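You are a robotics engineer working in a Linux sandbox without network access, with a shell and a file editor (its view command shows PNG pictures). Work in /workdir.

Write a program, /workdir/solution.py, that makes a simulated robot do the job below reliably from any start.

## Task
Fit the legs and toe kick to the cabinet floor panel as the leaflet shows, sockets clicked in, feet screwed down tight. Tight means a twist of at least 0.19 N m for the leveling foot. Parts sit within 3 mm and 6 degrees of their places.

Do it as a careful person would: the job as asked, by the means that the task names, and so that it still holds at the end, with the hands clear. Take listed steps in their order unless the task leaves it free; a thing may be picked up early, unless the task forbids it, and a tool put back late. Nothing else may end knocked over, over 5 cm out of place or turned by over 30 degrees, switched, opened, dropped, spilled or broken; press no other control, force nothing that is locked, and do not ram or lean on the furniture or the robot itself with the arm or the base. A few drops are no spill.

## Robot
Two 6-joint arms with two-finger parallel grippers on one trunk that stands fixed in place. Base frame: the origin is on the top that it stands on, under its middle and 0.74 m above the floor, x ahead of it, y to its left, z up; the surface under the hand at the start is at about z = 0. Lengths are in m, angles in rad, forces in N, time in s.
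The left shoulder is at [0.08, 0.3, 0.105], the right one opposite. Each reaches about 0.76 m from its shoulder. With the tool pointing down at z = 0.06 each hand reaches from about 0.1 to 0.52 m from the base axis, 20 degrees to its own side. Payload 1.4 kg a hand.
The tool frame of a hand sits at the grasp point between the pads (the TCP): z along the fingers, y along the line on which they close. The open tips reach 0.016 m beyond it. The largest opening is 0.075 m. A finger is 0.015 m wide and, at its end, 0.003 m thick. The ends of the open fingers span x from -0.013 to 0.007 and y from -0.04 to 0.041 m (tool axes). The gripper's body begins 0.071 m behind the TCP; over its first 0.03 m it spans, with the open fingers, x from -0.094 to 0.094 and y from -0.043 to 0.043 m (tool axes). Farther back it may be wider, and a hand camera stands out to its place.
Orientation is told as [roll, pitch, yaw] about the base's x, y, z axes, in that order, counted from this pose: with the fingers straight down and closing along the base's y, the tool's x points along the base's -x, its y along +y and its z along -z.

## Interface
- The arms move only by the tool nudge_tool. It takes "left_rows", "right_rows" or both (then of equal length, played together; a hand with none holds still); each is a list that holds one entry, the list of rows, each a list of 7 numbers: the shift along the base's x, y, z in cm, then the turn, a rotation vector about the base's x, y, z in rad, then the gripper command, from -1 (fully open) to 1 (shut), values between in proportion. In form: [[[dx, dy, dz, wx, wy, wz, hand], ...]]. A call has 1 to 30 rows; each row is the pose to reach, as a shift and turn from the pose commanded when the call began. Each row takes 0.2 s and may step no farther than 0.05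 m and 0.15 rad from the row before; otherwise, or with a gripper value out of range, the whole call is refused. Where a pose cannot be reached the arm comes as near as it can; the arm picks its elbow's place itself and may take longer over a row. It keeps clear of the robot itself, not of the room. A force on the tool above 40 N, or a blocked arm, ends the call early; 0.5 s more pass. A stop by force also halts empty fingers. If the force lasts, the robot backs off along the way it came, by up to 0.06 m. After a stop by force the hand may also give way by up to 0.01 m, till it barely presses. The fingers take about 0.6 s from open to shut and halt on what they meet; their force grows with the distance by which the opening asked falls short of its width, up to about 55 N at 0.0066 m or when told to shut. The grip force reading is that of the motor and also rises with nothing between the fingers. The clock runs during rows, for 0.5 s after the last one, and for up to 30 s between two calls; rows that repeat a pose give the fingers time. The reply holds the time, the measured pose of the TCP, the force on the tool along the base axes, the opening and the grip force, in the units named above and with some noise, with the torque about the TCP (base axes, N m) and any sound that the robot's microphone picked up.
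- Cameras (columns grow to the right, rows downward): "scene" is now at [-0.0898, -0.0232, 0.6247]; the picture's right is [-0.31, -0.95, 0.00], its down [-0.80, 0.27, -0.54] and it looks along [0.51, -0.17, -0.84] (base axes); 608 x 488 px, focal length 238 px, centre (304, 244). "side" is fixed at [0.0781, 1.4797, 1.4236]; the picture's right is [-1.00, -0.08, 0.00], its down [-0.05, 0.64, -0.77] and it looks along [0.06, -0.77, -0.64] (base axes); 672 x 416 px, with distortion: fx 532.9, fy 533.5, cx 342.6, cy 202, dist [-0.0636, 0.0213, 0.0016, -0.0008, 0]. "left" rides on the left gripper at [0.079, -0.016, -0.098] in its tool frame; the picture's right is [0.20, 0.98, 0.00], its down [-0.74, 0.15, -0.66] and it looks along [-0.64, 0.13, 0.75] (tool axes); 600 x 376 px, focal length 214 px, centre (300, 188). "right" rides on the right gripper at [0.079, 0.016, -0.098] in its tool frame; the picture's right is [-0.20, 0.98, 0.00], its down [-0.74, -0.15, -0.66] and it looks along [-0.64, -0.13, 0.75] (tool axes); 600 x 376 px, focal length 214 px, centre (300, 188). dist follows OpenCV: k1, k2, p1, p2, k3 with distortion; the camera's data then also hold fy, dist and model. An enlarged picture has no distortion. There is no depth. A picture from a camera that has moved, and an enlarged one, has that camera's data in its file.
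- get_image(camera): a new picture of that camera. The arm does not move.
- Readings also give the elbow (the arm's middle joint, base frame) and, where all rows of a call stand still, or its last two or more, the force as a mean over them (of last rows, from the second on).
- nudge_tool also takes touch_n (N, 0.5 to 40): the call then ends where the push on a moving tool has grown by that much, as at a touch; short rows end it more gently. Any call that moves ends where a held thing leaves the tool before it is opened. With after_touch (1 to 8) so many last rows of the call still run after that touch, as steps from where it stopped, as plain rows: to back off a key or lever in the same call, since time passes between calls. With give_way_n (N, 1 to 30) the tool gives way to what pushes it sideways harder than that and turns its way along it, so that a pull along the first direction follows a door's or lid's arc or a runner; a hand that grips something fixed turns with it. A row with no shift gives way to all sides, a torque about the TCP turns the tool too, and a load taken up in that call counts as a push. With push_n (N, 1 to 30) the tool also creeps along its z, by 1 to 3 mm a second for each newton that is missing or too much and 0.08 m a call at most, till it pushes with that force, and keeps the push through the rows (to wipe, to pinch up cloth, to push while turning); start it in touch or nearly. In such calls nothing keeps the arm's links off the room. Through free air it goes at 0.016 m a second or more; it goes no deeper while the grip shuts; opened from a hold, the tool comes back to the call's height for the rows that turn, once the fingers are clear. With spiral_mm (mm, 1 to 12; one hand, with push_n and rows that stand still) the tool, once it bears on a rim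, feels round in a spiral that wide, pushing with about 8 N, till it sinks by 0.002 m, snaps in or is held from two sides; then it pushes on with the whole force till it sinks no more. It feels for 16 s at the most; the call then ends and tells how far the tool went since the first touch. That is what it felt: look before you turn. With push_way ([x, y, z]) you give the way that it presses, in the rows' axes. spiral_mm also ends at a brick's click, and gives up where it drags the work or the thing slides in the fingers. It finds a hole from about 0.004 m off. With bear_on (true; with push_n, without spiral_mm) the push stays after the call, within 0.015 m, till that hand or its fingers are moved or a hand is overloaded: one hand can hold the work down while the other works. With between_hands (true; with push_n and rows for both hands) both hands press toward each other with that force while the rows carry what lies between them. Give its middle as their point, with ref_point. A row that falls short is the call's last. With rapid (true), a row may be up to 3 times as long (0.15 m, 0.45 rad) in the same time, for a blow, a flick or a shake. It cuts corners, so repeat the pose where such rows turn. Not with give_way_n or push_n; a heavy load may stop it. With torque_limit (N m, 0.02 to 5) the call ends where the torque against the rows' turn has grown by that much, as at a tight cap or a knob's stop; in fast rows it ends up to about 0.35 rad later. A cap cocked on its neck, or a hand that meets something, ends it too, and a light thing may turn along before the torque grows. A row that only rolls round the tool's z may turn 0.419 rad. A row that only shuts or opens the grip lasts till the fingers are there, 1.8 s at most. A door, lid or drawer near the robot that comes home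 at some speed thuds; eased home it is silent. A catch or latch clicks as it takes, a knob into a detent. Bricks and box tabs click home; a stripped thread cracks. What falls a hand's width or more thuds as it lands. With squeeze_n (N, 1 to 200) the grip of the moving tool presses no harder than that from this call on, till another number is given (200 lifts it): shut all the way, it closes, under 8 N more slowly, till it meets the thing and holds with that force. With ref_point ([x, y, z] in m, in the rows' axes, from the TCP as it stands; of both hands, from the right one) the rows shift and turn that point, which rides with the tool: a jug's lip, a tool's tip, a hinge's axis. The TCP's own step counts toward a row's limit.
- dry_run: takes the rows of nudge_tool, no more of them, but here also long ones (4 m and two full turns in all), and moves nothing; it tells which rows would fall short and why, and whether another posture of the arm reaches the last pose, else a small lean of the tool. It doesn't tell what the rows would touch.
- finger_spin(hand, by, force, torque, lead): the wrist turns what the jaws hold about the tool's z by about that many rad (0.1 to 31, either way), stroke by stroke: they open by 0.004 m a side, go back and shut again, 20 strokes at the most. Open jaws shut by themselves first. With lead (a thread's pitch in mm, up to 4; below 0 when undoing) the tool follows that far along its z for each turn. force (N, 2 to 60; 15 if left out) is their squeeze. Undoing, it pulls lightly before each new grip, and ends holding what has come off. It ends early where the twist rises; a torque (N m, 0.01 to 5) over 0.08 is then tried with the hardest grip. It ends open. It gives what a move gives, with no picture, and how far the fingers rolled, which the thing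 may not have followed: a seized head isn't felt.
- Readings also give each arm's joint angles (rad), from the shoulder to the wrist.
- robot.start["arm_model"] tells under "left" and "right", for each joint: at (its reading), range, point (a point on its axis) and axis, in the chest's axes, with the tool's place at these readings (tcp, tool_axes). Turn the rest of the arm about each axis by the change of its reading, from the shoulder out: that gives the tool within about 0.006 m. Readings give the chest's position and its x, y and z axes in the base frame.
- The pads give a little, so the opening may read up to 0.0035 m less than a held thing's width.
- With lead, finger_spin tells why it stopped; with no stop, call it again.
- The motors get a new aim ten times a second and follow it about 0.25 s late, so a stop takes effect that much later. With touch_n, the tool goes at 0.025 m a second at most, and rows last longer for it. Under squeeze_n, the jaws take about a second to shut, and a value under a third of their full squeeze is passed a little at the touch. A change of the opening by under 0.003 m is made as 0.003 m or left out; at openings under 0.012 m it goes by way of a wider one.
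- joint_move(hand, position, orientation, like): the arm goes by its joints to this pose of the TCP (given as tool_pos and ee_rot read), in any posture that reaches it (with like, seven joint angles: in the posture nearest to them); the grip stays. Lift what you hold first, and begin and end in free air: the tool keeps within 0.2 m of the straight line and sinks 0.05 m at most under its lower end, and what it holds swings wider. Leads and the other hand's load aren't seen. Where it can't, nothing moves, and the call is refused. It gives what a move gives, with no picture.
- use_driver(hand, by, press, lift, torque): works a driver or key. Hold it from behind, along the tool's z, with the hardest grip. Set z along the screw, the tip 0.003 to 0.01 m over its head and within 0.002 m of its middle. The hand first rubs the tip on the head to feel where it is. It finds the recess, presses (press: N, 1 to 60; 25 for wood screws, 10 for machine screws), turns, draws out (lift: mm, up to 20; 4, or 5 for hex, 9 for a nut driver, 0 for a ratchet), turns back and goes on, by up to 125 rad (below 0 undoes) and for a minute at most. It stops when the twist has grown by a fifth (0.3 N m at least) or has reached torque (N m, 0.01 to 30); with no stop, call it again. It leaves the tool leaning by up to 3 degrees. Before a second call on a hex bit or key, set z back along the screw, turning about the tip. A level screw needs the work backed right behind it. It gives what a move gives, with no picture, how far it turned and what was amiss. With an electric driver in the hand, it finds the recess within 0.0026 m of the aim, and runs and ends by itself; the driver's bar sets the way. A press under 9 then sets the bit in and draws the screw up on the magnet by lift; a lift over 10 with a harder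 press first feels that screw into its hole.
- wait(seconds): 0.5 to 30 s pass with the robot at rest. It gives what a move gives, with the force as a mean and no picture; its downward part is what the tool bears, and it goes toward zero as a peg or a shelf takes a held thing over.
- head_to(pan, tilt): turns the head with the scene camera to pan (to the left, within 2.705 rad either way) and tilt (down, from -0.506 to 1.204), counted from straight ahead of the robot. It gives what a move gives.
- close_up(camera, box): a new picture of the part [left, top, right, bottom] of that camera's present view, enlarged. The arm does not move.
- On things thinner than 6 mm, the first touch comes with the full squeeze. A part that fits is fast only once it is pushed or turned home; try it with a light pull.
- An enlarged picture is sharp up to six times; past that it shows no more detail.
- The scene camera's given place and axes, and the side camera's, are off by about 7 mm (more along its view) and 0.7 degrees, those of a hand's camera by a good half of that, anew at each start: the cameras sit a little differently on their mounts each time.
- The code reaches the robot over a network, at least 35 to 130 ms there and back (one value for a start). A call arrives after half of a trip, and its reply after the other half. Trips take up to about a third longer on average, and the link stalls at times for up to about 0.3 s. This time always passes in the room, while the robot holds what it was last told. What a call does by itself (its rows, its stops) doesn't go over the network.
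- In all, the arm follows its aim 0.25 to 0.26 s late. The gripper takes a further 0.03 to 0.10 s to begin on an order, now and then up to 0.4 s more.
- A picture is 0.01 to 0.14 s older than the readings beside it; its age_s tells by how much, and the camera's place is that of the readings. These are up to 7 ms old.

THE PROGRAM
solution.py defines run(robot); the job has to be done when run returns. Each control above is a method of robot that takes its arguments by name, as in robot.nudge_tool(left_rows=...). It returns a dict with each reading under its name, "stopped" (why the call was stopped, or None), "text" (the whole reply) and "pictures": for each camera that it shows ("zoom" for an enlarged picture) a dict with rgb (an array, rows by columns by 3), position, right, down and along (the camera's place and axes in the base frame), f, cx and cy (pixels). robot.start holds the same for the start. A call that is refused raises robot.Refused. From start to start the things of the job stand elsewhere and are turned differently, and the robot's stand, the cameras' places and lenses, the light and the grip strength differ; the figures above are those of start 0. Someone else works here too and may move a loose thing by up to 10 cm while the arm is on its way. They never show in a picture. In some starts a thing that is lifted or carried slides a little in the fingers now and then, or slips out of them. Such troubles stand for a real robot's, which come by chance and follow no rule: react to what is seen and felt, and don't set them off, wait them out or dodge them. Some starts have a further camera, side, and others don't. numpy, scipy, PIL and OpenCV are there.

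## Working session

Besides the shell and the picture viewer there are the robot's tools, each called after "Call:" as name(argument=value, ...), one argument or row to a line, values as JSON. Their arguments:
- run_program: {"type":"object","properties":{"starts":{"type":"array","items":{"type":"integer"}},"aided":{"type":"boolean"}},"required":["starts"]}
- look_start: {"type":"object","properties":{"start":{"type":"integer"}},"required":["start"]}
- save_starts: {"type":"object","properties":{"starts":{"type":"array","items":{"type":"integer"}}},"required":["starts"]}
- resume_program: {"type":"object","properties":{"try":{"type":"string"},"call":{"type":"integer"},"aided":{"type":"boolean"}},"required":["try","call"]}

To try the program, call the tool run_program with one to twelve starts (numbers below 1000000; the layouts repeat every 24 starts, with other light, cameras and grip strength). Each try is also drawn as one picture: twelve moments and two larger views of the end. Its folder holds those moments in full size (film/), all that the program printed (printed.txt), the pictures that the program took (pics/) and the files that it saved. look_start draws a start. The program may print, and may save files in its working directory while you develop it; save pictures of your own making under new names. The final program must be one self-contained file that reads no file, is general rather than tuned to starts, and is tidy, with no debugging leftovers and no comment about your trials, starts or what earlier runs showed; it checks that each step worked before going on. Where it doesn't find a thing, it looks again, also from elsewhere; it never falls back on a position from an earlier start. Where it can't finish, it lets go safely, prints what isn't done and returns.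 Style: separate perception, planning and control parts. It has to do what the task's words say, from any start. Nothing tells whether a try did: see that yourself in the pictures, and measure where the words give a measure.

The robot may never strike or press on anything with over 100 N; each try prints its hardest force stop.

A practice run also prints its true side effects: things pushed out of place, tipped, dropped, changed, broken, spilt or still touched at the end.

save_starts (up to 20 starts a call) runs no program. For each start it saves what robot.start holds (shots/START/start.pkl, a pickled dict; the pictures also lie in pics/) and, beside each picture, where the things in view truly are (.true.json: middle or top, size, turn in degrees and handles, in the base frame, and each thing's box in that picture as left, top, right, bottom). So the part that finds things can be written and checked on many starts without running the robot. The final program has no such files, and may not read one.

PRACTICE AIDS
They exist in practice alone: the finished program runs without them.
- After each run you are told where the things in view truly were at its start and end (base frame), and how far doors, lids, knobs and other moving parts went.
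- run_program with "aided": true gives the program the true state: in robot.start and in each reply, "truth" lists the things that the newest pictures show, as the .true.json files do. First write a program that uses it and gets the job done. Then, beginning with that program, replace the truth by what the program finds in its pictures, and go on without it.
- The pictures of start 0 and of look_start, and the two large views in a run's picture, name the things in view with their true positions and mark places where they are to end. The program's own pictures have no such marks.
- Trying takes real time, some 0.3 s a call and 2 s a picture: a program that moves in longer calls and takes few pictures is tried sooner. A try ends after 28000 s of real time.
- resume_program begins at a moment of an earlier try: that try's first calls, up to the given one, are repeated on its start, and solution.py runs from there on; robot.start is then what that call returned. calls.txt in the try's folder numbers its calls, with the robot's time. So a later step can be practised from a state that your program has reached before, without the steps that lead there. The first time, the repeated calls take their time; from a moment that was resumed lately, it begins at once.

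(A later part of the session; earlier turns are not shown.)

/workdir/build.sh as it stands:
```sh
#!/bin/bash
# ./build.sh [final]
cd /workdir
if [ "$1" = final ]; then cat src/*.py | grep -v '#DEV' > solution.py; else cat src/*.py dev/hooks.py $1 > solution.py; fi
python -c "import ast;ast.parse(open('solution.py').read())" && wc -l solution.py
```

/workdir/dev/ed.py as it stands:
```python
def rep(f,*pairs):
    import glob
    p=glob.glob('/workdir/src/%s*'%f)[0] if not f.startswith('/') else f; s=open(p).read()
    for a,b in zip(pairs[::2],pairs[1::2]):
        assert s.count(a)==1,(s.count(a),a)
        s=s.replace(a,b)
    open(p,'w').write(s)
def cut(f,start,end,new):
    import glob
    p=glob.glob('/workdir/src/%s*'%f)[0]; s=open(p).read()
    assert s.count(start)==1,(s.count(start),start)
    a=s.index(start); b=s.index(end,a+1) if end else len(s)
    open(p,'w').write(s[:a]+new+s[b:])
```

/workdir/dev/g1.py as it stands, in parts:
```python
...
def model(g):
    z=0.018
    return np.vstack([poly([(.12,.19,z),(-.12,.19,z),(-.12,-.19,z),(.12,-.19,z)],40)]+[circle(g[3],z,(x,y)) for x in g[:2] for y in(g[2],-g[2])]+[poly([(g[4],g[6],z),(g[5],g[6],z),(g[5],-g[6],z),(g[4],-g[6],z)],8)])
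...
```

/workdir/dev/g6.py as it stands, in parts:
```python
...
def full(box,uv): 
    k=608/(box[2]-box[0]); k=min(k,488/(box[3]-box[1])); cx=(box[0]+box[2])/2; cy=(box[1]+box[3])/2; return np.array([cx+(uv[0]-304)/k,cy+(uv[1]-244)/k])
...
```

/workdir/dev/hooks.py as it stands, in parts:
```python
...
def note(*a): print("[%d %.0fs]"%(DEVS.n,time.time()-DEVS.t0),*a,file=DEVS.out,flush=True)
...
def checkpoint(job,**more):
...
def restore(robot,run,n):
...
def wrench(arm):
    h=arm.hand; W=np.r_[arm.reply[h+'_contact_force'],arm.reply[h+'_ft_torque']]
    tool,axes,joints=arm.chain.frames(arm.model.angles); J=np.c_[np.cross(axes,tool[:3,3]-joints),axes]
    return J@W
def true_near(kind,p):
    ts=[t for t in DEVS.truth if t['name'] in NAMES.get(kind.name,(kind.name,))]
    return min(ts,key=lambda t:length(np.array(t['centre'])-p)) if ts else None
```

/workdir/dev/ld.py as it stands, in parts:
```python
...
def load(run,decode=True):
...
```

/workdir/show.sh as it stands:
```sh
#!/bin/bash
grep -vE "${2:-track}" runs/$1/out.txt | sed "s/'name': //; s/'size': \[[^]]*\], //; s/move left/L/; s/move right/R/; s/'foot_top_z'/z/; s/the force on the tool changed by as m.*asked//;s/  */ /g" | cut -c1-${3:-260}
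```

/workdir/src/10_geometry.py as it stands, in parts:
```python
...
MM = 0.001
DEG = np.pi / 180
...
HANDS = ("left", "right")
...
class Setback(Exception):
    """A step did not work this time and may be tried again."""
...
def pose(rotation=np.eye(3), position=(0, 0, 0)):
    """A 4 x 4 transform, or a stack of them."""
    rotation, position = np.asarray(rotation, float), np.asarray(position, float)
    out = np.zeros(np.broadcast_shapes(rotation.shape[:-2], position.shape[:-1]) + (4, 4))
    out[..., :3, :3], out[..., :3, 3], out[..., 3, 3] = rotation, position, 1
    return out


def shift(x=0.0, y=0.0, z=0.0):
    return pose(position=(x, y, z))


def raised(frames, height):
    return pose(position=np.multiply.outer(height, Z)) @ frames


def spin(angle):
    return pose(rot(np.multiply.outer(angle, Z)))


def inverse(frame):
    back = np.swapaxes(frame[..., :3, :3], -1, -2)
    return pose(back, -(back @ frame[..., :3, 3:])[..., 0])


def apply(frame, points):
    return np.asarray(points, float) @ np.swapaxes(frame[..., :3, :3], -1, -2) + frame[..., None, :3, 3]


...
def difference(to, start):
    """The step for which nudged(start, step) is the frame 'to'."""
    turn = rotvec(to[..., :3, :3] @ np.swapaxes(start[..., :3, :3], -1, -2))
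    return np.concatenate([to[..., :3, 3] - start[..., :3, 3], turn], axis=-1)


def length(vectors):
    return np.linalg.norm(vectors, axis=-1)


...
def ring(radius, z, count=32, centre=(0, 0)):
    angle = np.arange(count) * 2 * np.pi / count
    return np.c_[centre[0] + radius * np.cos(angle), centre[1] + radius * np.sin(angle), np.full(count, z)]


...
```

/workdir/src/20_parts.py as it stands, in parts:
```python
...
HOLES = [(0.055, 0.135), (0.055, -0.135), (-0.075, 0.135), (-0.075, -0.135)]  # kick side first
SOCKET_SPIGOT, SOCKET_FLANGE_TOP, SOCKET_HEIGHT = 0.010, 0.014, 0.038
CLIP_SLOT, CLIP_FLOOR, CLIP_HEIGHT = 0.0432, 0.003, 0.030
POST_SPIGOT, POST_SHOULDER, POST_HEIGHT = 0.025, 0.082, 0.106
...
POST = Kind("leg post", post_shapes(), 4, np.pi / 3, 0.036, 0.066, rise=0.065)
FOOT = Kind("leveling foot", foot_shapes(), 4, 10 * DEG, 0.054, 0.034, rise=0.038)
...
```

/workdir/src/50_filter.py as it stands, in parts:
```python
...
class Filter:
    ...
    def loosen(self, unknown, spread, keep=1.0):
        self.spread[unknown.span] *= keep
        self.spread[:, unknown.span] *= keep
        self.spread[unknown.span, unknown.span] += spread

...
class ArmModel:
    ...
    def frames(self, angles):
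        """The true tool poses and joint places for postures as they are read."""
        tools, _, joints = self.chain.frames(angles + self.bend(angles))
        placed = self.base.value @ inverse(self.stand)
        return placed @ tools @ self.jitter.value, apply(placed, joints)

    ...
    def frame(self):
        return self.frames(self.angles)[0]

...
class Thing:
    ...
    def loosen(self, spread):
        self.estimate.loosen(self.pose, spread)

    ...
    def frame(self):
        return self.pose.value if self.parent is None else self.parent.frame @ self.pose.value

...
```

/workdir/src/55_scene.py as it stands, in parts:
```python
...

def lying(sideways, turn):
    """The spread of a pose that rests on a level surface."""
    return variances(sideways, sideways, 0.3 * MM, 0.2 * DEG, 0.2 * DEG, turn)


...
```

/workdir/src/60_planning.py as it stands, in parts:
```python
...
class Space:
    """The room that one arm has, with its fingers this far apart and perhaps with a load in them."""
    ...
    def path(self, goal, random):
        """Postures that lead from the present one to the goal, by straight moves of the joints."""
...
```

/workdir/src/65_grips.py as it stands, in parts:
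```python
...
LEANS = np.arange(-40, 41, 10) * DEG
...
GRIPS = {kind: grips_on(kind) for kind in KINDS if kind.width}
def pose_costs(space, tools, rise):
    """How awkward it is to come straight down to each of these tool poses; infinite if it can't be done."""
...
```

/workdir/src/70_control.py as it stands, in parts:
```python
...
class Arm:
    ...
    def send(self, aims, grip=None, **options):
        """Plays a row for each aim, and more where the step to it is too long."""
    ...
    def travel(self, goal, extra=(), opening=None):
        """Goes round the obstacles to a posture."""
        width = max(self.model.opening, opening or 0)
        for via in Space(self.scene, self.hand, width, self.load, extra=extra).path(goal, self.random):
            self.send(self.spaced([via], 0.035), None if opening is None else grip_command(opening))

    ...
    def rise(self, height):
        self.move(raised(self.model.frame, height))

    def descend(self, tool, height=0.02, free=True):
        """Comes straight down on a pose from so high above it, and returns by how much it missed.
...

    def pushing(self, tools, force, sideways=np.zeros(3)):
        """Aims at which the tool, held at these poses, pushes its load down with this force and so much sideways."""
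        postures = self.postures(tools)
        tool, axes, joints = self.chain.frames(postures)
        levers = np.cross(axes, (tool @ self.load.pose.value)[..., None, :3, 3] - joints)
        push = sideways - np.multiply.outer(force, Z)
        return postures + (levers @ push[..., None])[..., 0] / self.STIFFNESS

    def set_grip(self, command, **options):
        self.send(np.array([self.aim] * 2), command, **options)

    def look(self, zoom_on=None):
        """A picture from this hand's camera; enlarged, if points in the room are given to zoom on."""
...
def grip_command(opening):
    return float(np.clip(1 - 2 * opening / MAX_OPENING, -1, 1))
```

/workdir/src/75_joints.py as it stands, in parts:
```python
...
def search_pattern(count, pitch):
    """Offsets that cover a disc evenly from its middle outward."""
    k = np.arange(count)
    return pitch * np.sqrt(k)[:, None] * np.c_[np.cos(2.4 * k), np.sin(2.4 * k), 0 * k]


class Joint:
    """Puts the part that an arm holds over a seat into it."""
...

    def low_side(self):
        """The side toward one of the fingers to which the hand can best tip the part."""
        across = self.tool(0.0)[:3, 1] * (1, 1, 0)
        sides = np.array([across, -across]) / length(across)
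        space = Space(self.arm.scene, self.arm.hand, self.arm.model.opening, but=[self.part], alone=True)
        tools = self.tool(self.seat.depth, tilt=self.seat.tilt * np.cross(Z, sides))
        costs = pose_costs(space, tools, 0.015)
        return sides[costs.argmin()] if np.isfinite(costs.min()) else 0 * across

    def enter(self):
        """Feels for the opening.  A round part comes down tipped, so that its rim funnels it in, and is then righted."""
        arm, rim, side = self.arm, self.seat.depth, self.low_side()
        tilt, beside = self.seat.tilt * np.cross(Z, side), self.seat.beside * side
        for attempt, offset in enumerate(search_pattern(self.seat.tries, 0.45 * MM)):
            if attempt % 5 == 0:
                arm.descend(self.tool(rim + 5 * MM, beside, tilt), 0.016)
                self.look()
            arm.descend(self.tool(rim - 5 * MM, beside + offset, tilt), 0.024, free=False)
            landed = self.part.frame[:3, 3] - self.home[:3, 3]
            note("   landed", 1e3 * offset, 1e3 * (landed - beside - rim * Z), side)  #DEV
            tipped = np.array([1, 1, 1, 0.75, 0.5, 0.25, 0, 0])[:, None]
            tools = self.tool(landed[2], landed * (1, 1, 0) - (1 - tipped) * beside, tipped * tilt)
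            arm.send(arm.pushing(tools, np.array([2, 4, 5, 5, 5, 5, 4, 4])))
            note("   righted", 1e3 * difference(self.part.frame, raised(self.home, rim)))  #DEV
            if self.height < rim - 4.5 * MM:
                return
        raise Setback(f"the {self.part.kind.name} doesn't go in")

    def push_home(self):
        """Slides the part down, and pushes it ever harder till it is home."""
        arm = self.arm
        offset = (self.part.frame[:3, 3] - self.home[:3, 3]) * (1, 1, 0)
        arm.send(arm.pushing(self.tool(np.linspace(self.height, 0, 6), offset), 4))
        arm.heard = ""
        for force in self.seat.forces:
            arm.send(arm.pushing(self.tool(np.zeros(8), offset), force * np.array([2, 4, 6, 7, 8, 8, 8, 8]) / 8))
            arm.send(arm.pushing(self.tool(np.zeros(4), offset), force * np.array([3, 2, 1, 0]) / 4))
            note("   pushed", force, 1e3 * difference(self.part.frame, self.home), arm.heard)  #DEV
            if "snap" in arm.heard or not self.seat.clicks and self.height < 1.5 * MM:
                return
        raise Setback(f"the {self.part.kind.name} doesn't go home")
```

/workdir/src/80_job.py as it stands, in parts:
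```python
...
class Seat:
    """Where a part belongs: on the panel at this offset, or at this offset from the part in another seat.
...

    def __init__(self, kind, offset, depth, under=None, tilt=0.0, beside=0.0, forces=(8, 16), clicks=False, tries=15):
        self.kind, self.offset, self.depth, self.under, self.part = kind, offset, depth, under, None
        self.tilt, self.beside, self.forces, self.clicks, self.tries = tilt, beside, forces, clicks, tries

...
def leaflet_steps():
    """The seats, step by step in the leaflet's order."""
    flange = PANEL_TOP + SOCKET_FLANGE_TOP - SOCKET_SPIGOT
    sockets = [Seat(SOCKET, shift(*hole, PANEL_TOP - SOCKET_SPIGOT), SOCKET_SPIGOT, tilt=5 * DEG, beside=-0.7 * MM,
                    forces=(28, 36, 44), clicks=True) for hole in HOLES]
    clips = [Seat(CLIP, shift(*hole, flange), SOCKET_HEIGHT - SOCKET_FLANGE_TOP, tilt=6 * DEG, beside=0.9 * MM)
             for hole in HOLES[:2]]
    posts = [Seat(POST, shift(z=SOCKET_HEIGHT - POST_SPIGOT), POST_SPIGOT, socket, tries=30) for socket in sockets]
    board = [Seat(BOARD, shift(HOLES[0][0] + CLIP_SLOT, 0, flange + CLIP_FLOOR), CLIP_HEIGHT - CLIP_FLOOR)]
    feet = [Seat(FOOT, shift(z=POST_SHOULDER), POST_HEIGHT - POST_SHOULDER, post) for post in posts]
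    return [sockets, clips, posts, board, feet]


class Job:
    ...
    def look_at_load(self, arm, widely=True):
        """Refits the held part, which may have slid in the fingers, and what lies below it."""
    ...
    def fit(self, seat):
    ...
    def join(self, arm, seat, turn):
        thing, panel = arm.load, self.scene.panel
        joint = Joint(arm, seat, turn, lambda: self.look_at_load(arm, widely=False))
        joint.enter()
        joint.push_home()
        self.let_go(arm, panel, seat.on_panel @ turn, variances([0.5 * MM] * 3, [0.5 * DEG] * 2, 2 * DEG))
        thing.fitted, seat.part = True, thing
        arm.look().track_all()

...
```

```bash
cd /workdir
cat > /tmp/e.py <<'EOF'
import sys; sys.path.insert(0,'dev')
from ed import *
cut('70','    def pushing(','    def set_grip','''    def pushing(self, tools, force):
        """Aims at which the tool, held at these poses, pushes its load down with this force and no other."""
        postures = self.postures(tools)
        tool, axes, joints = self.chain.frames(postures)
        levers = np.cross(axes, (tool @ self.load.pose.value)[..., None, :3, 3] - joints)[..., 2]
        return postures - np.asarray(force)[..., None] * levers / self.STIFFNESS

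''')
cut('75','    def low_side(','    def push_home','''    def low_side(self):
        """The side toward one of the fingers to which the hand can best tip the part."""
        across = self.tool(0.0)[:3, 1] * (1, 1, 0)
        sides = np.array([across, -across]) / length(across)
        space = Space(self.arm.scene, self.arm.hand, self.arm.model.opening, but=[self.part], alone=True)
        tools = self.tool(self.seat.depth, tilt=self.seat.tilt * np.cross(Z, sides))
        costs = pose_costs(space, tools, 0.015)
        return sides[costs.argmin()] if np.isfinite(costs.min()) else 0 * across

    def rehearse(self, offset, tilt):
        """Makes the downward stroke just short of the rim till the arm hits its mark, and looks from there."""
        for _ in range(4):
            miss = self.arm.descend(self.tool(self.seat.depth + 5 * MM + 0.025 * length(tilt), offset, tilt))
            if length(miss[:2]) < 0.9 * MM and abs(miss[2]) < 1.5 * MM:
                break
        self.look()

    def enter(self):
        """Feels for the opening.  A part that comes down tipped is funnelled in by its rim, and is then righted."""
        arm, rim, side = self.arm, self.seat.depth, self.low_side()
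        tilt, beside = self.seat.tilt * np.cross(Z, side), self.seat.beside * side
        for attempt, offset in enumerate(search_pattern(12, 0.45 * MM)):
            if attempt % 3 == 0:
                self.rehearse(beside, tilt)
            arm.descend(self.tool(rim - 2.5 * MM, beside + offset, tilt), 0.022, free=False)
            landed = self.part.frame[:3, 3] - self.home[:3, 3]
            note("   landed", 1e3 * offset, 1e3 * (landed - beside - rim * Z), side)  #DEV
            tipped = np.array([1, 1, 1, 0.75, 0.5, 0.25, 0, 0])[:, None]
            sunk = np.array([0, 1, 1, 1, 1, 2, 2, 2]) * MM
            tools = self.tool(landed[2] - sunk, landed * (1, 1, 0) - (1 - tipped) * beside, tipped * tilt)
            arm.send(arm.pushing(tools, np.array([2, 4, 5, 5, 5, 5, 4, 4])))
            arm.scene.panel.loosen(lying(0.3 * MM, 0.1 * DEG) * LEVEL_ONLY)
            note("   righted", 1e3 * difference(self.part.frame, raised(self.home, rim)))  #DEV
            if self.height < rim - 3.3 * MM:
                return
            arm.rise(0.012)
        raise Setback(f"the {self.part.kind.name} doesn't go in")

''')
rep('55','''

def lying(''','''LEVEL_ONLY = np.diag([1, 1, 0, 0, 0, 1])


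def lying(''')
rep('80','''forces=(8, 16), clicks=False, tries=15):''','''forces=(8, 16), clicks=False):''',
'self.tilt, self.beside, self.forces, self.clicks, self.tries = tilt, beside, forces, clicks, tries','self.tilt, self.beside, self.forces, self.clicks = tilt, beside, forces, clicks',
'''SOCKET_SPIGOT, tilt=5 * DEG, beside=-0.7 * MM,
                    forces=(28, 36, 44), clicks=True) for hole in HOLES]''','''SOCKET_SPIGOT, forces=(28, 36, 44), clicks=True)
               for hole in HOLES]''',', socket, tries=30)',', socket)',
'lambda: self.look_at_load(arm, widely=False)','lambda: self.look_at_load(arm)')
EOF
python /tmp/e.py
cat > dev/x.py <<'EOF'
def run(robot):
    job,more=restore(robot,'025_start1',121)
    fresh=leaflet_steps()
    job.join(**more)
    Job.join=lambda s,arm,seat,turn:(arm.look(zoom_on=apply(arm.load.frame,ring(0.03,0.0,8))))
    job.fit(job.steps[4][0])
    arm=job.arms['right']; seat=job.steps[4][0]
    for hand in HANDS:
      for k in range(4):
        home=job.scene.panel.frame@shift(*HOLES[k],0.103)
        space=Space(job.scene,hand,0.072,but=[arm.load],alone=True)
        c=pose_costs(space,home@GRIPS[FOOT][0],0.026)+GRIPS[FOOT][1]
        note(hand,k)
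        for l in range(9): note('   ',int(round(LEANS[l]/DEG)),''.join('#' if np.isfinite(v) else '.' for v in c[:,l]))
EOF
./build.sh dev/x.py
```

```text
1876 solution.py
```

Call:
resume_program(
  try="025_start1",
  call=121,
  aided=true,
)

```text
start 1: the program crashed; ended at 249 s after 10 calls; force stops 0; side effects: base leg2 is still touched; picture: runs/026_start1/film.png
truly, at the start (base frame, m): leg post middle [0.21, -0.425, 0.057], turned -90.0 degrees; leg post middle [0.28, -0.425, 0.057], turned -90.0 degrees; leg post middle [0.35, -0.425, 0.057], turned -90.0 degrees; leg post middle [0.42, -0.425, 0.057], turned -90.0 degrees; kick board clip middle [0.399, 0.171, 0.015], turned -74.0 degrees; kick board clip middle [0.392, 0.279, 0.015], turned -89.0 degrees; toe kick board middle [0.365, 0.08, 0.042], turned 0.0 degrees; leg socket middle [0.149, 0.159, 0.019], turned -90.0 degrees; leveling foot middle [0.113, -0.508, 0.02], turned -76.0 degrees; leg socket middle [0.195, 0.249, 0.019], turned -96.0 degrees; leveling foot middle [0.109, -0.594, 0.02], turned -56.0 degrees; leg socket middle [0.285, 0.158, 0.019], turned -79.0 degrees; leveling foot middle [0.378, -0.549, 0.02], turned -77.0 degrees; leg socket middle [0.289, 0.273, 0.019], turned -31.0 degrees; leveling foot middle [0.264, -0.51, 0.02], turned -72.0 degrees; screw box middle [0.358, -0.891, 0.238], turned -86.0 degrees
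truly, at the end (base frame, m): leg post middle [0.356, -0.036, 0.075], turned -30.0 degrees; leg post middle [0.42, -0.425, 0.057], turned -90.0 degrees; kick board clip middle [0.399, 0.171, 0.015], turned -74.0 degrees; kick board clip middle [0.392, 0.279, 0.015], turned -89.0 degrees; toe kick board middle [0.365, 0.08, 0.042], turned 0.0 degrees; leg socket middle [0.355, -0.305, 0.027], turned 150.0 degrees; leveling foot middle [0.113, -0.508, 0.02], turned -76.0 degrees; leg socket middle [0.195, 0.249, 0.019], turned -96.0 degrees; leveling foot middle [0.109, -0.594, 0.02], turned -56.0 degrees; leg socket middle [0.285, 0.158, 0.019], turned -79.0 degrees; leg socket middle [0.355, -0.036, 0.027], turned -90.0 degrees; leveling foot middle [0.264, -0.51, 0.02], turned -72.0 degrees; cabinet floor panel middle [0.3, -0.17, 0.009], turned -90.0 degrees; cabinet base leaflet middle [0.583, -0.187, 0.133], turned -94.0 degrees
Traceback (most recent call last):
  File "solution.py", line 1866, in run
    job.join(**more)
    ~~~~~~~~^^^^^^^^
  File "solution.py", line 1769, in join
    joint.push_home()
    ~~~~~~~~~~~~~~~^^
  File "solution.py", line 1588, in push_home
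    raise Setback(f"the {self.part.kind.name} doesn't go home")
<run_path>.Setback: the leg post doesn't go home
```

```bash
cd /workdir; ./show.sh 026_start1 'try|FOUND|missing|mount|track (kick|level|toe|floor)' 200 | tail -20
```

```text
[122 4s] R t 233.5 tool [360.6 -36.8 116.5] lead [ -3 9 3 -14 -4 -3] F [0.8, 1.8, 1.7] T [-0.06, 0.08, -0.02] w 0.0345 
[123 4s] track leg post q 0.57 n 125 s 0.1 d 0.18 [363 -34 51] True err [7. 0.8 1.4] yaw 1.0 tilt 2/0.3
[123 4s] track leg socket q 0.75 n 119 s 4.6 d 0.21 [363 -34 8] True err [8.2 1.9 0.3] yaw 1.1 tilt 0/0.1
[124 6s] track leg post q 0.64 n 125 s 0.2 d 0.18 [363 -34 51] True err [6.7 1. 1.4] yaw 1.0 tilt 2/0.2
[124 6s] track leg socket q 0.78 n 97 s 0.1 d 0.21 [363 -34 8] True err [8. 2. 0.2] yaw 1.1 tilt 0/0.1
[125 10s] R t 237.4 tool [360.9 -36.5 110.8] lead [ -1 11 6 -15 0 -1] F [1.1, 2.6, 2.9] T [-0.09, 0.11, -0.02] w 0.0345 
[125 10s] landed [0. 0. 0.] [ 0.48 -0.16 -1.5 ] [-0.5 0.87 0. ]
[126 13s] R t 239.6 tool [360.2 -36.8 102.6] lead [-2 10 4 32 -5 1] F [1.2, 1.2, 0.9] T [-0.07, 0.01, 0.04] w 0.0345 
[126 13s] righted [ -0.58 -1.2 -9.7 -10. 5.71 1.13]
[127 15s] R t 241.4 tool [360.1 -37.1 89.9] lead [-1 14 33 5 -5 1] F [2.9, 2.1, 7.6] T [-0.04, 0.06, -0.03] w 0.0345 
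[128 18s] R t 243.6 tool [359.7 -37.9 89.5] lead [-1 40 36 39 -6 2] F [0.1, 0.5, 8.4] T [-0.02, -0.04, -0.01] w 0.0345 
[129 21s] R t 245.1 tool [360.6 -37.4 90.3] lead [ 1 5 3 -1 -2 -1] F [2.9, 2.5, 5.3] T [-0.12, 0.11, 0.02] w 0.0345 
[129 21s] pushed 8 [ 0.63 -0.87 3.03 3.92 -6.22 -2.42] 
[130 24s] R t 247.2 tool [359.5 -38.1 88.7] lead [ -3 75 66 85 -12 5] F [0.7, -0.1, 17.7] T [0.07, -0.25, -0.01] w 0.0345 
[131 26s] R t 248.7 tool [359.5 -35.9 90.1] lead [-5 4 4 -1 -4 -1] F [2.5, 1.0, 1.4] T [0.0, 0.15, 0.02] w 0.0345 
[131 26s] pushed 16 [-0.41 0.51 2.87 2.39 -7. 1.59] 
```

```bash
cd /workdir; cat > /tmp/e.py <<'EOF'
import sys; sys.path.insert(0,'dev')
from ed import *
rep('75','self.height < 1.5 * MM','self.height < 3 * MM')
rep('80','Seat(POST, shift(z=SOCKET_HEIGHT - POST_SPIGOT), POST_SPIGOT, socket)','Seat(POST, shift(z=SOCKET_FLANGE_TOP), BARREL, socket)',
'SOCKET_HEIGHT - SOCKET_FLANGE_TOP, tilt','BARREL, tilt','forces=(8, 16)','forces=(12, 20)')
rep('20','''CLIP_SLOT, CLIP_FLOOR''','''BARREL = SOCKET_HEIGHT - SOCKET_FLANGE_TOP
CLIP_SLOT, CLIP_FLOOR''')
EOF
python /tmp/e.py
cat > dev/x.py <<'EOF'
def refresh(job,**more):
    fresh=leaflet_steps()
    for a,b in zip(sum(job.steps,[]),sum(fresh,[])):
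        a.__dict__.update({k:v for k,v in b.__dict__.items() if k not in('part','under')})
def run(robot):
    job,more=restore(robot,'025_start1',121); refresh(job)
    job.join(**more)
    Job.join=lambda s,arm,seat,turn:(arm.look(zoom_on=apply(arm.load.frame,ring(0.03,0.0,8))))
    job.fit(job.steps[4][0])
    arm=job.arms['right']; seat=job.steps[4][0]
    for hand in HANDS:
      for k in range(4):
        home=job.scene.panel.frame@shift(*HOLES[k],0.104)
        space=Space(job.scene,hand,0.072,but=[arm.load],alone=True)
        c=pose_costs(space,home@GRIPS[FOOT][0],0.026)+GRIPS[FOOT][1]
        note(hand,k)
        for l in range(9): note('   ',int(round(LEANS[l]/DEG)),''.join('#' if np.isfinite(v) else '.' for v in c[:,l]))
EOF
./build.sh dev/x.py
```

```text
1880 solution.py
```

Call:
resume_program(
  try="025_start1",
  call=121,
  aided=true,
)

```text
start 1: the program crashed; ended at 248 s after 11 calls; force stops 0; side effects: none; picture: runs/027_start1/film.png
truly, at the start (base frame, m): leg post middle [0.21, -0.425, 0.057], turned -90.0 degrees; leg post middle [0.28, -0.425, 0.057], turned -90.0 degrees; leg post middle [0.35, -0.425, 0.057], turned -90.0 degrees; leg post middle [0.42, -0.425, 0.057], turned -90.0 degrees; kick board clip middle [0.399, 0.171, 0.015], turned -74.0 degrees; kick board clip middle [0.392, 0.279, 0.015], turned -89.0 degrees; toe kick board middle [0.365, 0.08, 0.042], turned 0.0 degrees; leg socket middle [0.149, 0.159, 0.019], turned -90.0 degrees; leveling foot middle [0.113, -0.508, 0.02], turned -76.0 degrees; leg socket middle [0.195, 0.249, 0.019], turned -96.0 degrees; leveling foot middle [0.109, -0.594, 0.02], turned -56.0 degrees; leg socket middle [0.285, 0.158, 0.019], turned -79.0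 degrees; leveling foot middle [0.378, -0.549, 0.02], turned -77.0 degrees; leg socket middle [0.289, 0.273, 0.019], turned -31.0 degrees; leveling foot middle [0.264, -0.51, 0.02], turned -72.0 degrees; screw box middle [0.358, -0.891, 0.238], turned -86.0 degrees
truly, at the end (base frame, m): leg post middle [0.355, -0.036, 0.075], turned -30.0 degrees; leg post middle [0.42, -0.425, 0.057], turned -90.0 degrees; kick board clip middle [0.399, 0.171, 0.015], turned -74.0 degrees; kick board clip middle [0.392, 0.279, 0.015], turned -89.0 degrees; toe kick board middle [0.365, 0.08, 0.042], turned 0.0 degrees; leg socket middle [0.354, -0.306, 0.027], turned 150.0 degrees; leveling foot middle [0.113, -0.508, 0.02], turned -76.0 degrees; leg socket middle [0.195, 0.249, 0.019], turned -96.0 degrees; leveling foot middle [0.109, -0.594, 0.02], turned -56.0 degrees; leg socket middle [0.285, 0.158, 0.019], turned -79.0 degrees; leg socket middle [0.355, -0.036, 0.027], turned -90.0 degrees; leveling foot middle [0.264, -0.51, 0.02], turned -72.0 degrees; cabinet floor panel middle [0.3, -0.17, 0.009], turned -90.0 degrees; cabinet base leaflet middle [0.583, -0.187, 0.133], turned -94.0 degrees
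Traceback (most recent call last):
  File "solution.py", line 1872, in run
    job.fit(job.steps[4][0])
            ~~~~~~~~~^^^
IndexError: list index out of range
```

```bash
cd /workdir; ./show.sh 027_start1 'try|FOUND|missing|mount|track (kick|toe|floor|leg socket)| move |\.{36}' 170 | tail -70
```

```text
[123 5s] track leg post q 0.57 n 125 s 0.1 d 0.18 [363 -34 51] True err [7.3 0.9 1.3] yaw 0.8 tilt 2/0.4
[124 6s] track leg post q 0.64 n 125 s 0.3 d 0.18 [363 -34 51] True err [7. 0.9 1.4] yaw 0.8 tilt 2/0.2
[125 10s] landed [0. 0. 0.] [-0.04 -0.33 -2.41] [-0.5 0.87 0. ]
[126 13s] righted [-0.57 -1.16 -9.96 -8.69 5.09 0.9 ]
[129 21s] pushed 12 [-0.81 0.49 1.9 3.3 -5.65 1.89] 
[132 24s] track leg post q 0.58 n 118 s 1.6 d 0.22 [363 -34 22] True err [ 7.6 2.3 -0.1] yaw 1.1 tilt 0/0.4
```

```bash
cd /workdir; ls runs | tail -3; cat dev/x.py; grep -n "BARREL" src/*.py | head; ls runs/027_start1
```

```text
025_start1
026_start1
027_start1
def refresh(job,**more):
    fresh=leaflet_steps()
    for a,b in zip(sum(job.steps,[]),sum(fresh,[])):
        a.__dict__.update({k:v for k,v in b.__dict__.items() if k not in('part','under')})
def run(robot):
    job,more=restore(robot,'025_start1',121); refresh(job)
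    job.join(**more)
    Job.join=lambda s,arm,seat,turn:(arm.look(zoom_on=apply(arm.load.frame,ring(0.03,0.0,8))))
    job.fit(job.steps[4][0])
    arm=job.arms['right']; seat=job.steps[4][0]
    for hand in HANDS:
      for k in range(4):
        home=job.scene.panel.frame@shift(*HOLES[k],0.104)
        space=Space(job.scene,hand,0.072,but=[arm.load],alone=True)
        c=pose_costs(space,home@GRIPS[FOOT][0],0.026)+GRIPS[FOOT][1]
        note(hand,k)
        for l in range(9): note('   ',int(round(LEANS[l]/DEG)),''.join('#' if np.isfinite(v) else '.' for v in c[:,l]))
src/20_parts.py:10:BARREL = SOCKET_HEIGHT - SOCKET_FLANGE_TOP
src/80_job.py:28:    clips = [Seat(CLIP, shift(*hole, flange), BARREL, tilt=6 * DEG, beside=0.9 * MM)
src/80_job.py:30:    posts = [Seat(POST, shift(z=SOCKET_FLANGE_TOP), BARREL, socket) for socket in sockets]
calls.txt
film
film.png
log.pkl
out.txt
pics
printed.txt
solution.py
```

```bash
cd /workdir; cat >> dev/hooks.py <<'EOF'
def refresh(job):
    old=sum(job.steps,[]); job.steps=leaflet_steps()
    for a,b in zip(old,sum(job.steps,[])): b.part=a.part
    return sum(job.steps,[])
EOF
cat > dev/x.py <<'EOF'
def run(robot):
    job,more=restore(robot,'025_start1',121); refresh(job)
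    job.join(more['arm'],job.steps[2][0],more['turn'])
    Job.join=lambda s,arm,seat,turn:(arm.look(zoom_on=apply(arm.load.frame,ring(0.03,0.0,8))))
    job.fit(job.steps[4][0])
    arm=job.arms['right']; seat=job.steps[4][0]
    for hand in HANDS:
      for k in range(4):
        home=job.scene.panel.frame@shift(*HOLES[k],0.104)
        space=Space(job.scene,hand,0.072,but=[arm.load],alone=True)
        c=pose_costs(space,home@GRIPS[FOOT][0],0.026)+GRIPS[FOOT][1]
        note(hand,k)
        for l in range(9): note('   ',int(round(LEANS[l]/DEG)),''.join('#' if np.isfinite(v) else '.' for v in c[:,l]))
EOF
./build.sh dev/x.py
```

```text
1880 solution.py
```

Call:
resume_program(
  try="025_start1",
  call=121,
  aided=true,
)

```text
start 1: the program ran to its end; ended at 273 s after 27 calls; force stops 0; side effects: base foot2 is still touched; picture: runs/028_start1/film.png
truly, at the start (base frame, m): leg post middle [0.21, -0.425, 0.057], turned -90.0 degrees; leg post middle [0.28, -0.425, 0.057], turned -90.0 degrees; leg post middle [0.35, -0.425, 0.057], turned -90.0 degrees; leg post middle [0.42, -0.425, 0.057], turned -90.0 degrees; kick board clip middle [0.399, 0.171, 0.015], turned -74.0 degrees; kick board clip middle [0.392, 0.279, 0.015], turned -89.0 degrees; toe kick board middle [0.365, 0.08, 0.042], turned 0.0 degrees; leg socket middle [0.149, 0.159, 0.019], turned -90.0 degrees; leveling foot middle [0.113, -0.508, 0.02], turned -76.0 degrees; leg socket middle [0.195, 0.249, 0.019], turned -96.0 degrees; leveling foot middle [0.109, -0.594, 0.02], turned -56.0 degrees; leg socket middle [0.285, 0.158, 0.019], turned -79.0 degrees; leveling foot middle [0.378, -0.549, 0.02], turned -77.0 degrees; leg socket middle [0.289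, 0.273, 0.019], turned -31.0 degrees; leveling foot middle [0.264, -0.51, 0.02], turned -72.0 degrees; screw box middle [0.358, -0.891, 0.238], turned -86.0 degrees
truly, at the end (base frame, m): leg post middle [0.355, -0.036, 0.075], turned -30.0 degrees; leg post middle [0.42, -0.425, 0.057], turned -90.0 degrees; kick board clip middle [0.399, 0.171, 0.015], turned -74.0 degrees; kick board clip middle [0.392, 0.279, 0.015], turned -89.0 degrees; toe kick board middle [0.365, 0.08, 0.042], turned 0.0 degrees; leg socket middle [0.354, -0.306, 0.027], turned 150.0 degrees; leveling foot middle [0.113, -0.508, 0.02], turned -76.0 degrees; leg socket middle [0.195, 0.249, 0.019], turned -96.0 degrees; leveling foot middle [0.109, -0.594, 0.02], turned -56.0 degrees; leg socket middle [0.285, 0.158, 0.019], turned -79.0 degrees; leveling foot middle [0.356, -0.034, 0.158], turned 3.0 degrees; leg socket middle [0.355, -0.036, 0.027], turned -90.0 degrees; leveling foot middle [0.264, -0.51, 0.02], turned -72.0 degrees; cabinet floor panel middle [0.3, -0.17, 0.009], turned -90.0 degrees; cabinet base leaflet middle [0.583, -0.187, 0.133], turned -94.0 degrees
```

```bash
cd /workdir; ./show.sh 028_start1 'try|FOUND|missing|mount|track (kick|toe|floor|leg socket)| move |\.{36}' 150 | sed 's/^\[[0-9]* [0-9]*s\] \(-\?[0-9]* [.#]\)/\1/' | tail -75
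```

```text
[123 4s] track leg post q 0.56 n 125 s 0.2 d 0.18 [363 -33 51] True err [6.7 0.5 2.1] yaw 1.1 tilt 2/0.3
[124 5s] track leg post q 0.60 n 125 s 0.1 d 0.18 [362 -33 51] True err [6.5 0.6 2.1] yaw 1.1 tilt 2/0.3
[125 8s] landed [0. 0. 0.] [-0.4 0.35 -1.39] [-0.5 0.87 0. ]
[126 11s] righted [-0.67 -1.01 -9.4 -8.57 7.26 -2.46]
[129 18s] pushed 12 [-0.91 0.31 1.97 3.16 -4.81 -1.02] 
[132 21s] track leg post q 0.58 n 118 s 1.9 d 0.22 [363 -34 22] True err [ 7.4 2.5 -0.3] yaw 1.2 tilt 0/0.5
[132 21s] CARRY right leveling foot [ 0.39 -0.55 -0. ] [ 0.36 -0.03 0.1 ] True 2.2168334487291568 [ -5.24 -29.69 -19.54]
[136 26s] track leveling foot q 0.71 n 89 s 8.1 d 0.19 [ 395 -548 0] True err [16.5 0.7 -0.3] yaw -3.0 tilt 0/0.5
[136 26s] track leg post q 0.53 n 109 s 1.5 d 0.21 [ 435 -424 4] True err [14.7 1.3 -0.1] yaw -0.1 tilt 0/0.3
[137 27s] track leveling foot q 0.59 n 89 s 0.6 d 0.19 [ 394 -550 0] True err [16. -0.8 -0.1] yaw -3.0 tilt 0/0.5
[139 29s] track leveling foot q 0.72 n 92 s 5.0 d 0.17 [ 394 -549 0] True err [16.3 -0.3 0. ] yaw -3.0 tilt 0/0.4
[139 29s] track leg post q 0.53 n 88 s 0.7 d 0.20 [ 435 -424 4] True err [14.5 1.4 -0.5] yaw 0.0 tilt 0/0.4
[140 31s] pick miss [0.79 0.25 0.35] [0.13 0.02 5.97]
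[141 32s] gripped 0.0522 0.054
[146 43s] track leveling foot q 0.71 n 78 s 1.5 d 0.16 [363 -33 139] True err [6.8 1.5 0.5] yaw -1.5 tilt 0/0.4
[146 43s] track leg post q 0.63 n 105 s 5.6 d 0.24 [362 -33 22] True err [ 6.5 2.7 -0.6] yaw 1.2 tilt 0/0.3
[147 44s] track leveling foot q 0.71 n 79 s 0.5 d 0.16 [364 -34 139] True err [8.2 0.2 1. ] yaw -1.6 tilt 0/0.4
[147 44s] track leg post q 0.73 n 65 s 23.0 d 0.24 [364 -34 22] True err [ 8.4 1.5 -0.7] yaw 1.1 tilt 0/0.4
[147 44s] checkpoint 147 ['arm', 'seat', 'turn']
[148 45s] left 0
-40 ###......................###########
-30 ##.......................###########
-20 ...........................#########
20 .......#...........#................
30 .......#...........##...............
40 ......##...........##...............
[148 45s] left 1
[148 45s] left 2
-40 ##.....................#############
-30 ##.....................#############
-20 #......................#############
-10 ..........................#########.
10 .....#............#.................
20 ....###..........###................
30 ....###..........###................
40 ....###..........###................
[148 45s] left 3
[148 45s] right 0
-40 ###########.......................##
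-30 ###########.......................##
-20 ##########..........................
20 ................#...........#.......
30 ...............##...........##......
40 ...............##..........###......
[148 45s] right 1
-40 ########.....................#######
-30 ########.....................#######
-20 #######.......................######
-10 #####...........................####
10 ............#...........#...........
20 ...........##..........###..........
30 ...........##..........###..........
40 ...........###.........###..........
[148 45s] right 2
-40 #############......................#
-30 #############......................#
-20 #############......................#
-10 ..########..........................
10 .............................#......
20 .................##..........##.....
30 .................##..........###....
40 .................##.........####....
[148 45s] right 3
-40 ...###.........................###..
-30 ######.........................#####
-20 ######.........................#####
-10 ###...............................##
30 .....................#..............
40 .....................#..............
```

```bash
cd /workdir; cat > dev/x.py <<'EOF'
def run(robot):
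    job,more=restore(robot,'028_start1',147); refresh(job)
    arm=more['arm']; seat=job.steps[4][0]; thing=arm.load; scene=job.scene
    def tr(tag):
        v=arm.look(); t=true_near(FOOT,j.home[:3,3]); note(tag,'TRUE',t['centre'],t['yaw'],t.get('tilt'),{k:v for k,v in t.items() if k not in('centre','yaw','name','size','box','tilt')})
        return v
    turns=np.arange(0,360,5)*DEG
    home=scene.panel.frame@seat.on_panel
    space=Space(scene,arm.hand,0.072,but=[thing],alone=True)
    ok=np.isfinite(pose_costs(space,home@spin(turns)@inverse(thing.pose.value),0.03))
    note(''.join('#' if v else '.' for v in ok))
    k=int(np.argmin(ok)); run_=np.nonzero(np.roll(ok,-k))[0]+k
    lo,hi=run_[0]*5*DEG,run_[-1]*5*DEG
    j=Joint(arm,seat,spin(hi),lambda:job.look_at_load(arm))
    arm.travel(arm.postures(j.tool(FOOT.rise)))
    j.rehearse(np.zeros(3),np.zeros(3))
    rim=seat.depth
    arm.descend(j.tool(rim-2.5*MM),0.022,free=False); note('landed',1e3*difference(thing.frame,j.home))
    for f in (3,6):
        arm.send(arm.pushing(j.tool(np.full(3,j.height-1*MM)),f)); note('push',f,1e3*difference(thing.frame,j.home))
    tr('in')
    G=inverse(thing.pose.value)
    def tools(psi,h): return raised(home@spin(psi),h)@G
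    h=j.height
    for s in range(8):
        psi=np.linspace(hi,lo,2+int((hi-lo)/0.13))
        arm.send(arm.pushing(tools(psi,h-(hi-psi)/6.28*0.00175),3.0))
        note('turned',s,'h',1e3*j.height,np.round(wrench(arm),2))
        h=j.height
        tr('held')
        arm.send(arm.postures(tools(np.array([lo,lo]),h)),grip_command(0.072))
        arm.send(arm.postures(tools(psi[::-1],h)))
        tr('back')
        arm.set_grip(1.0)
    checkpoint(job,arm=arm,h=h,lo=lo,hi=hi,G=G)
EOF
./build.sh dev/x.py
```

```text
1902 solution.py
```

Call:
resume_program(
  try="028_start1",
  call=147,
  aided=true,
)

```text
start 1: the program ran to its end; ended at 383 s after 60 calls; force stops 0; side effects: base foot2 is still touched; picture: runs/029_start1/film.png
truly, at the start (base frame, m): leg post middle [0.21, -0.425, 0.057], turned -90.0 degrees; leg post middle [0.28, -0.425, 0.057], turned -90.0 degrees; leg post middle [0.35, -0.425, 0.057], turned -90.0 degrees; leg post middle [0.42, -0.425, 0.057], turned -90.0 degrees; kick board clip middle [0.399, 0.171, 0.015], turned -74.0 degrees; kick board clip middle [0.392, 0.279, 0.015], turned -89.0 degrees; toe kick board middle [0.365, 0.08, 0.042], turned 0.0 degrees; leg socket middle [0.149, 0.159, 0.019], turned -90.0 degrees; leveling foot middle [0.113, -0.508, 0.02], turned -76.0 degrees; leg socket middle [0.195, 0.249, 0.019], turned -96.0 degrees; leveling foot middle [0.109, -0.594, 0.02], turned -56.0 degrees; leg socket middle [0.285, 0.158, 0.019], turned -79.0 degrees; leveling foot middle [0.378, -0.549, 0.02], turned -77.0 degrees; leg socket middle [0.289, 0.273, 0.019], turned -31.0 degrees; leveling foot middle [0.264, -0.51, 0.02], turned -72.0 degrees; screw box middle [0.358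, -0.891, 0.238], turned -86.0 degrees
truly, at the end (base frame, m): leg post middle [0.21, -0.425, 0.057], turned -90.0 degrees; leg post middle [0.354, -0.036, 0.075], turned -32.0 degrees; kick board clip middle [0.399, 0.171, 0.015], turned -74.0 degrees; kick board clip middle [0.392, 0.279, 0.015], turned -89.0 degrees; toe kick board middle [0.365, 0.08, 0.042], turned 0.0 degrees; leg socket middle [0.354, -0.306, 0.027], turned 150.0 degrees; leveling foot middle [0.113, -0.508, 0.02], turned -76.0 degrees; leg socket middle [0.195, 0.249, 0.019], turned -96.0 degrees; leveling foot middle [0.109, -0.594, 0.02], turned -56.0 degrees; leg socket middle [0.285, 0.158, 0.019], turned -79.0 degrees; leveling foot middle [0.353, -0.036, 0.125], turned 143.0 degrees; leg socket middle [0.355, -0.036, 0.027], turned -90.0 degrees; leveling foot middle [0.264, -0.51, 0.02], turned -72.0 degrees; cabinet floor panel middle [0.3, -0.17, 0.009], turned -90.0 degrees; cabinet base leaflet middle [0.583, -0.187, 0.133], turned -94.0 degrees
```

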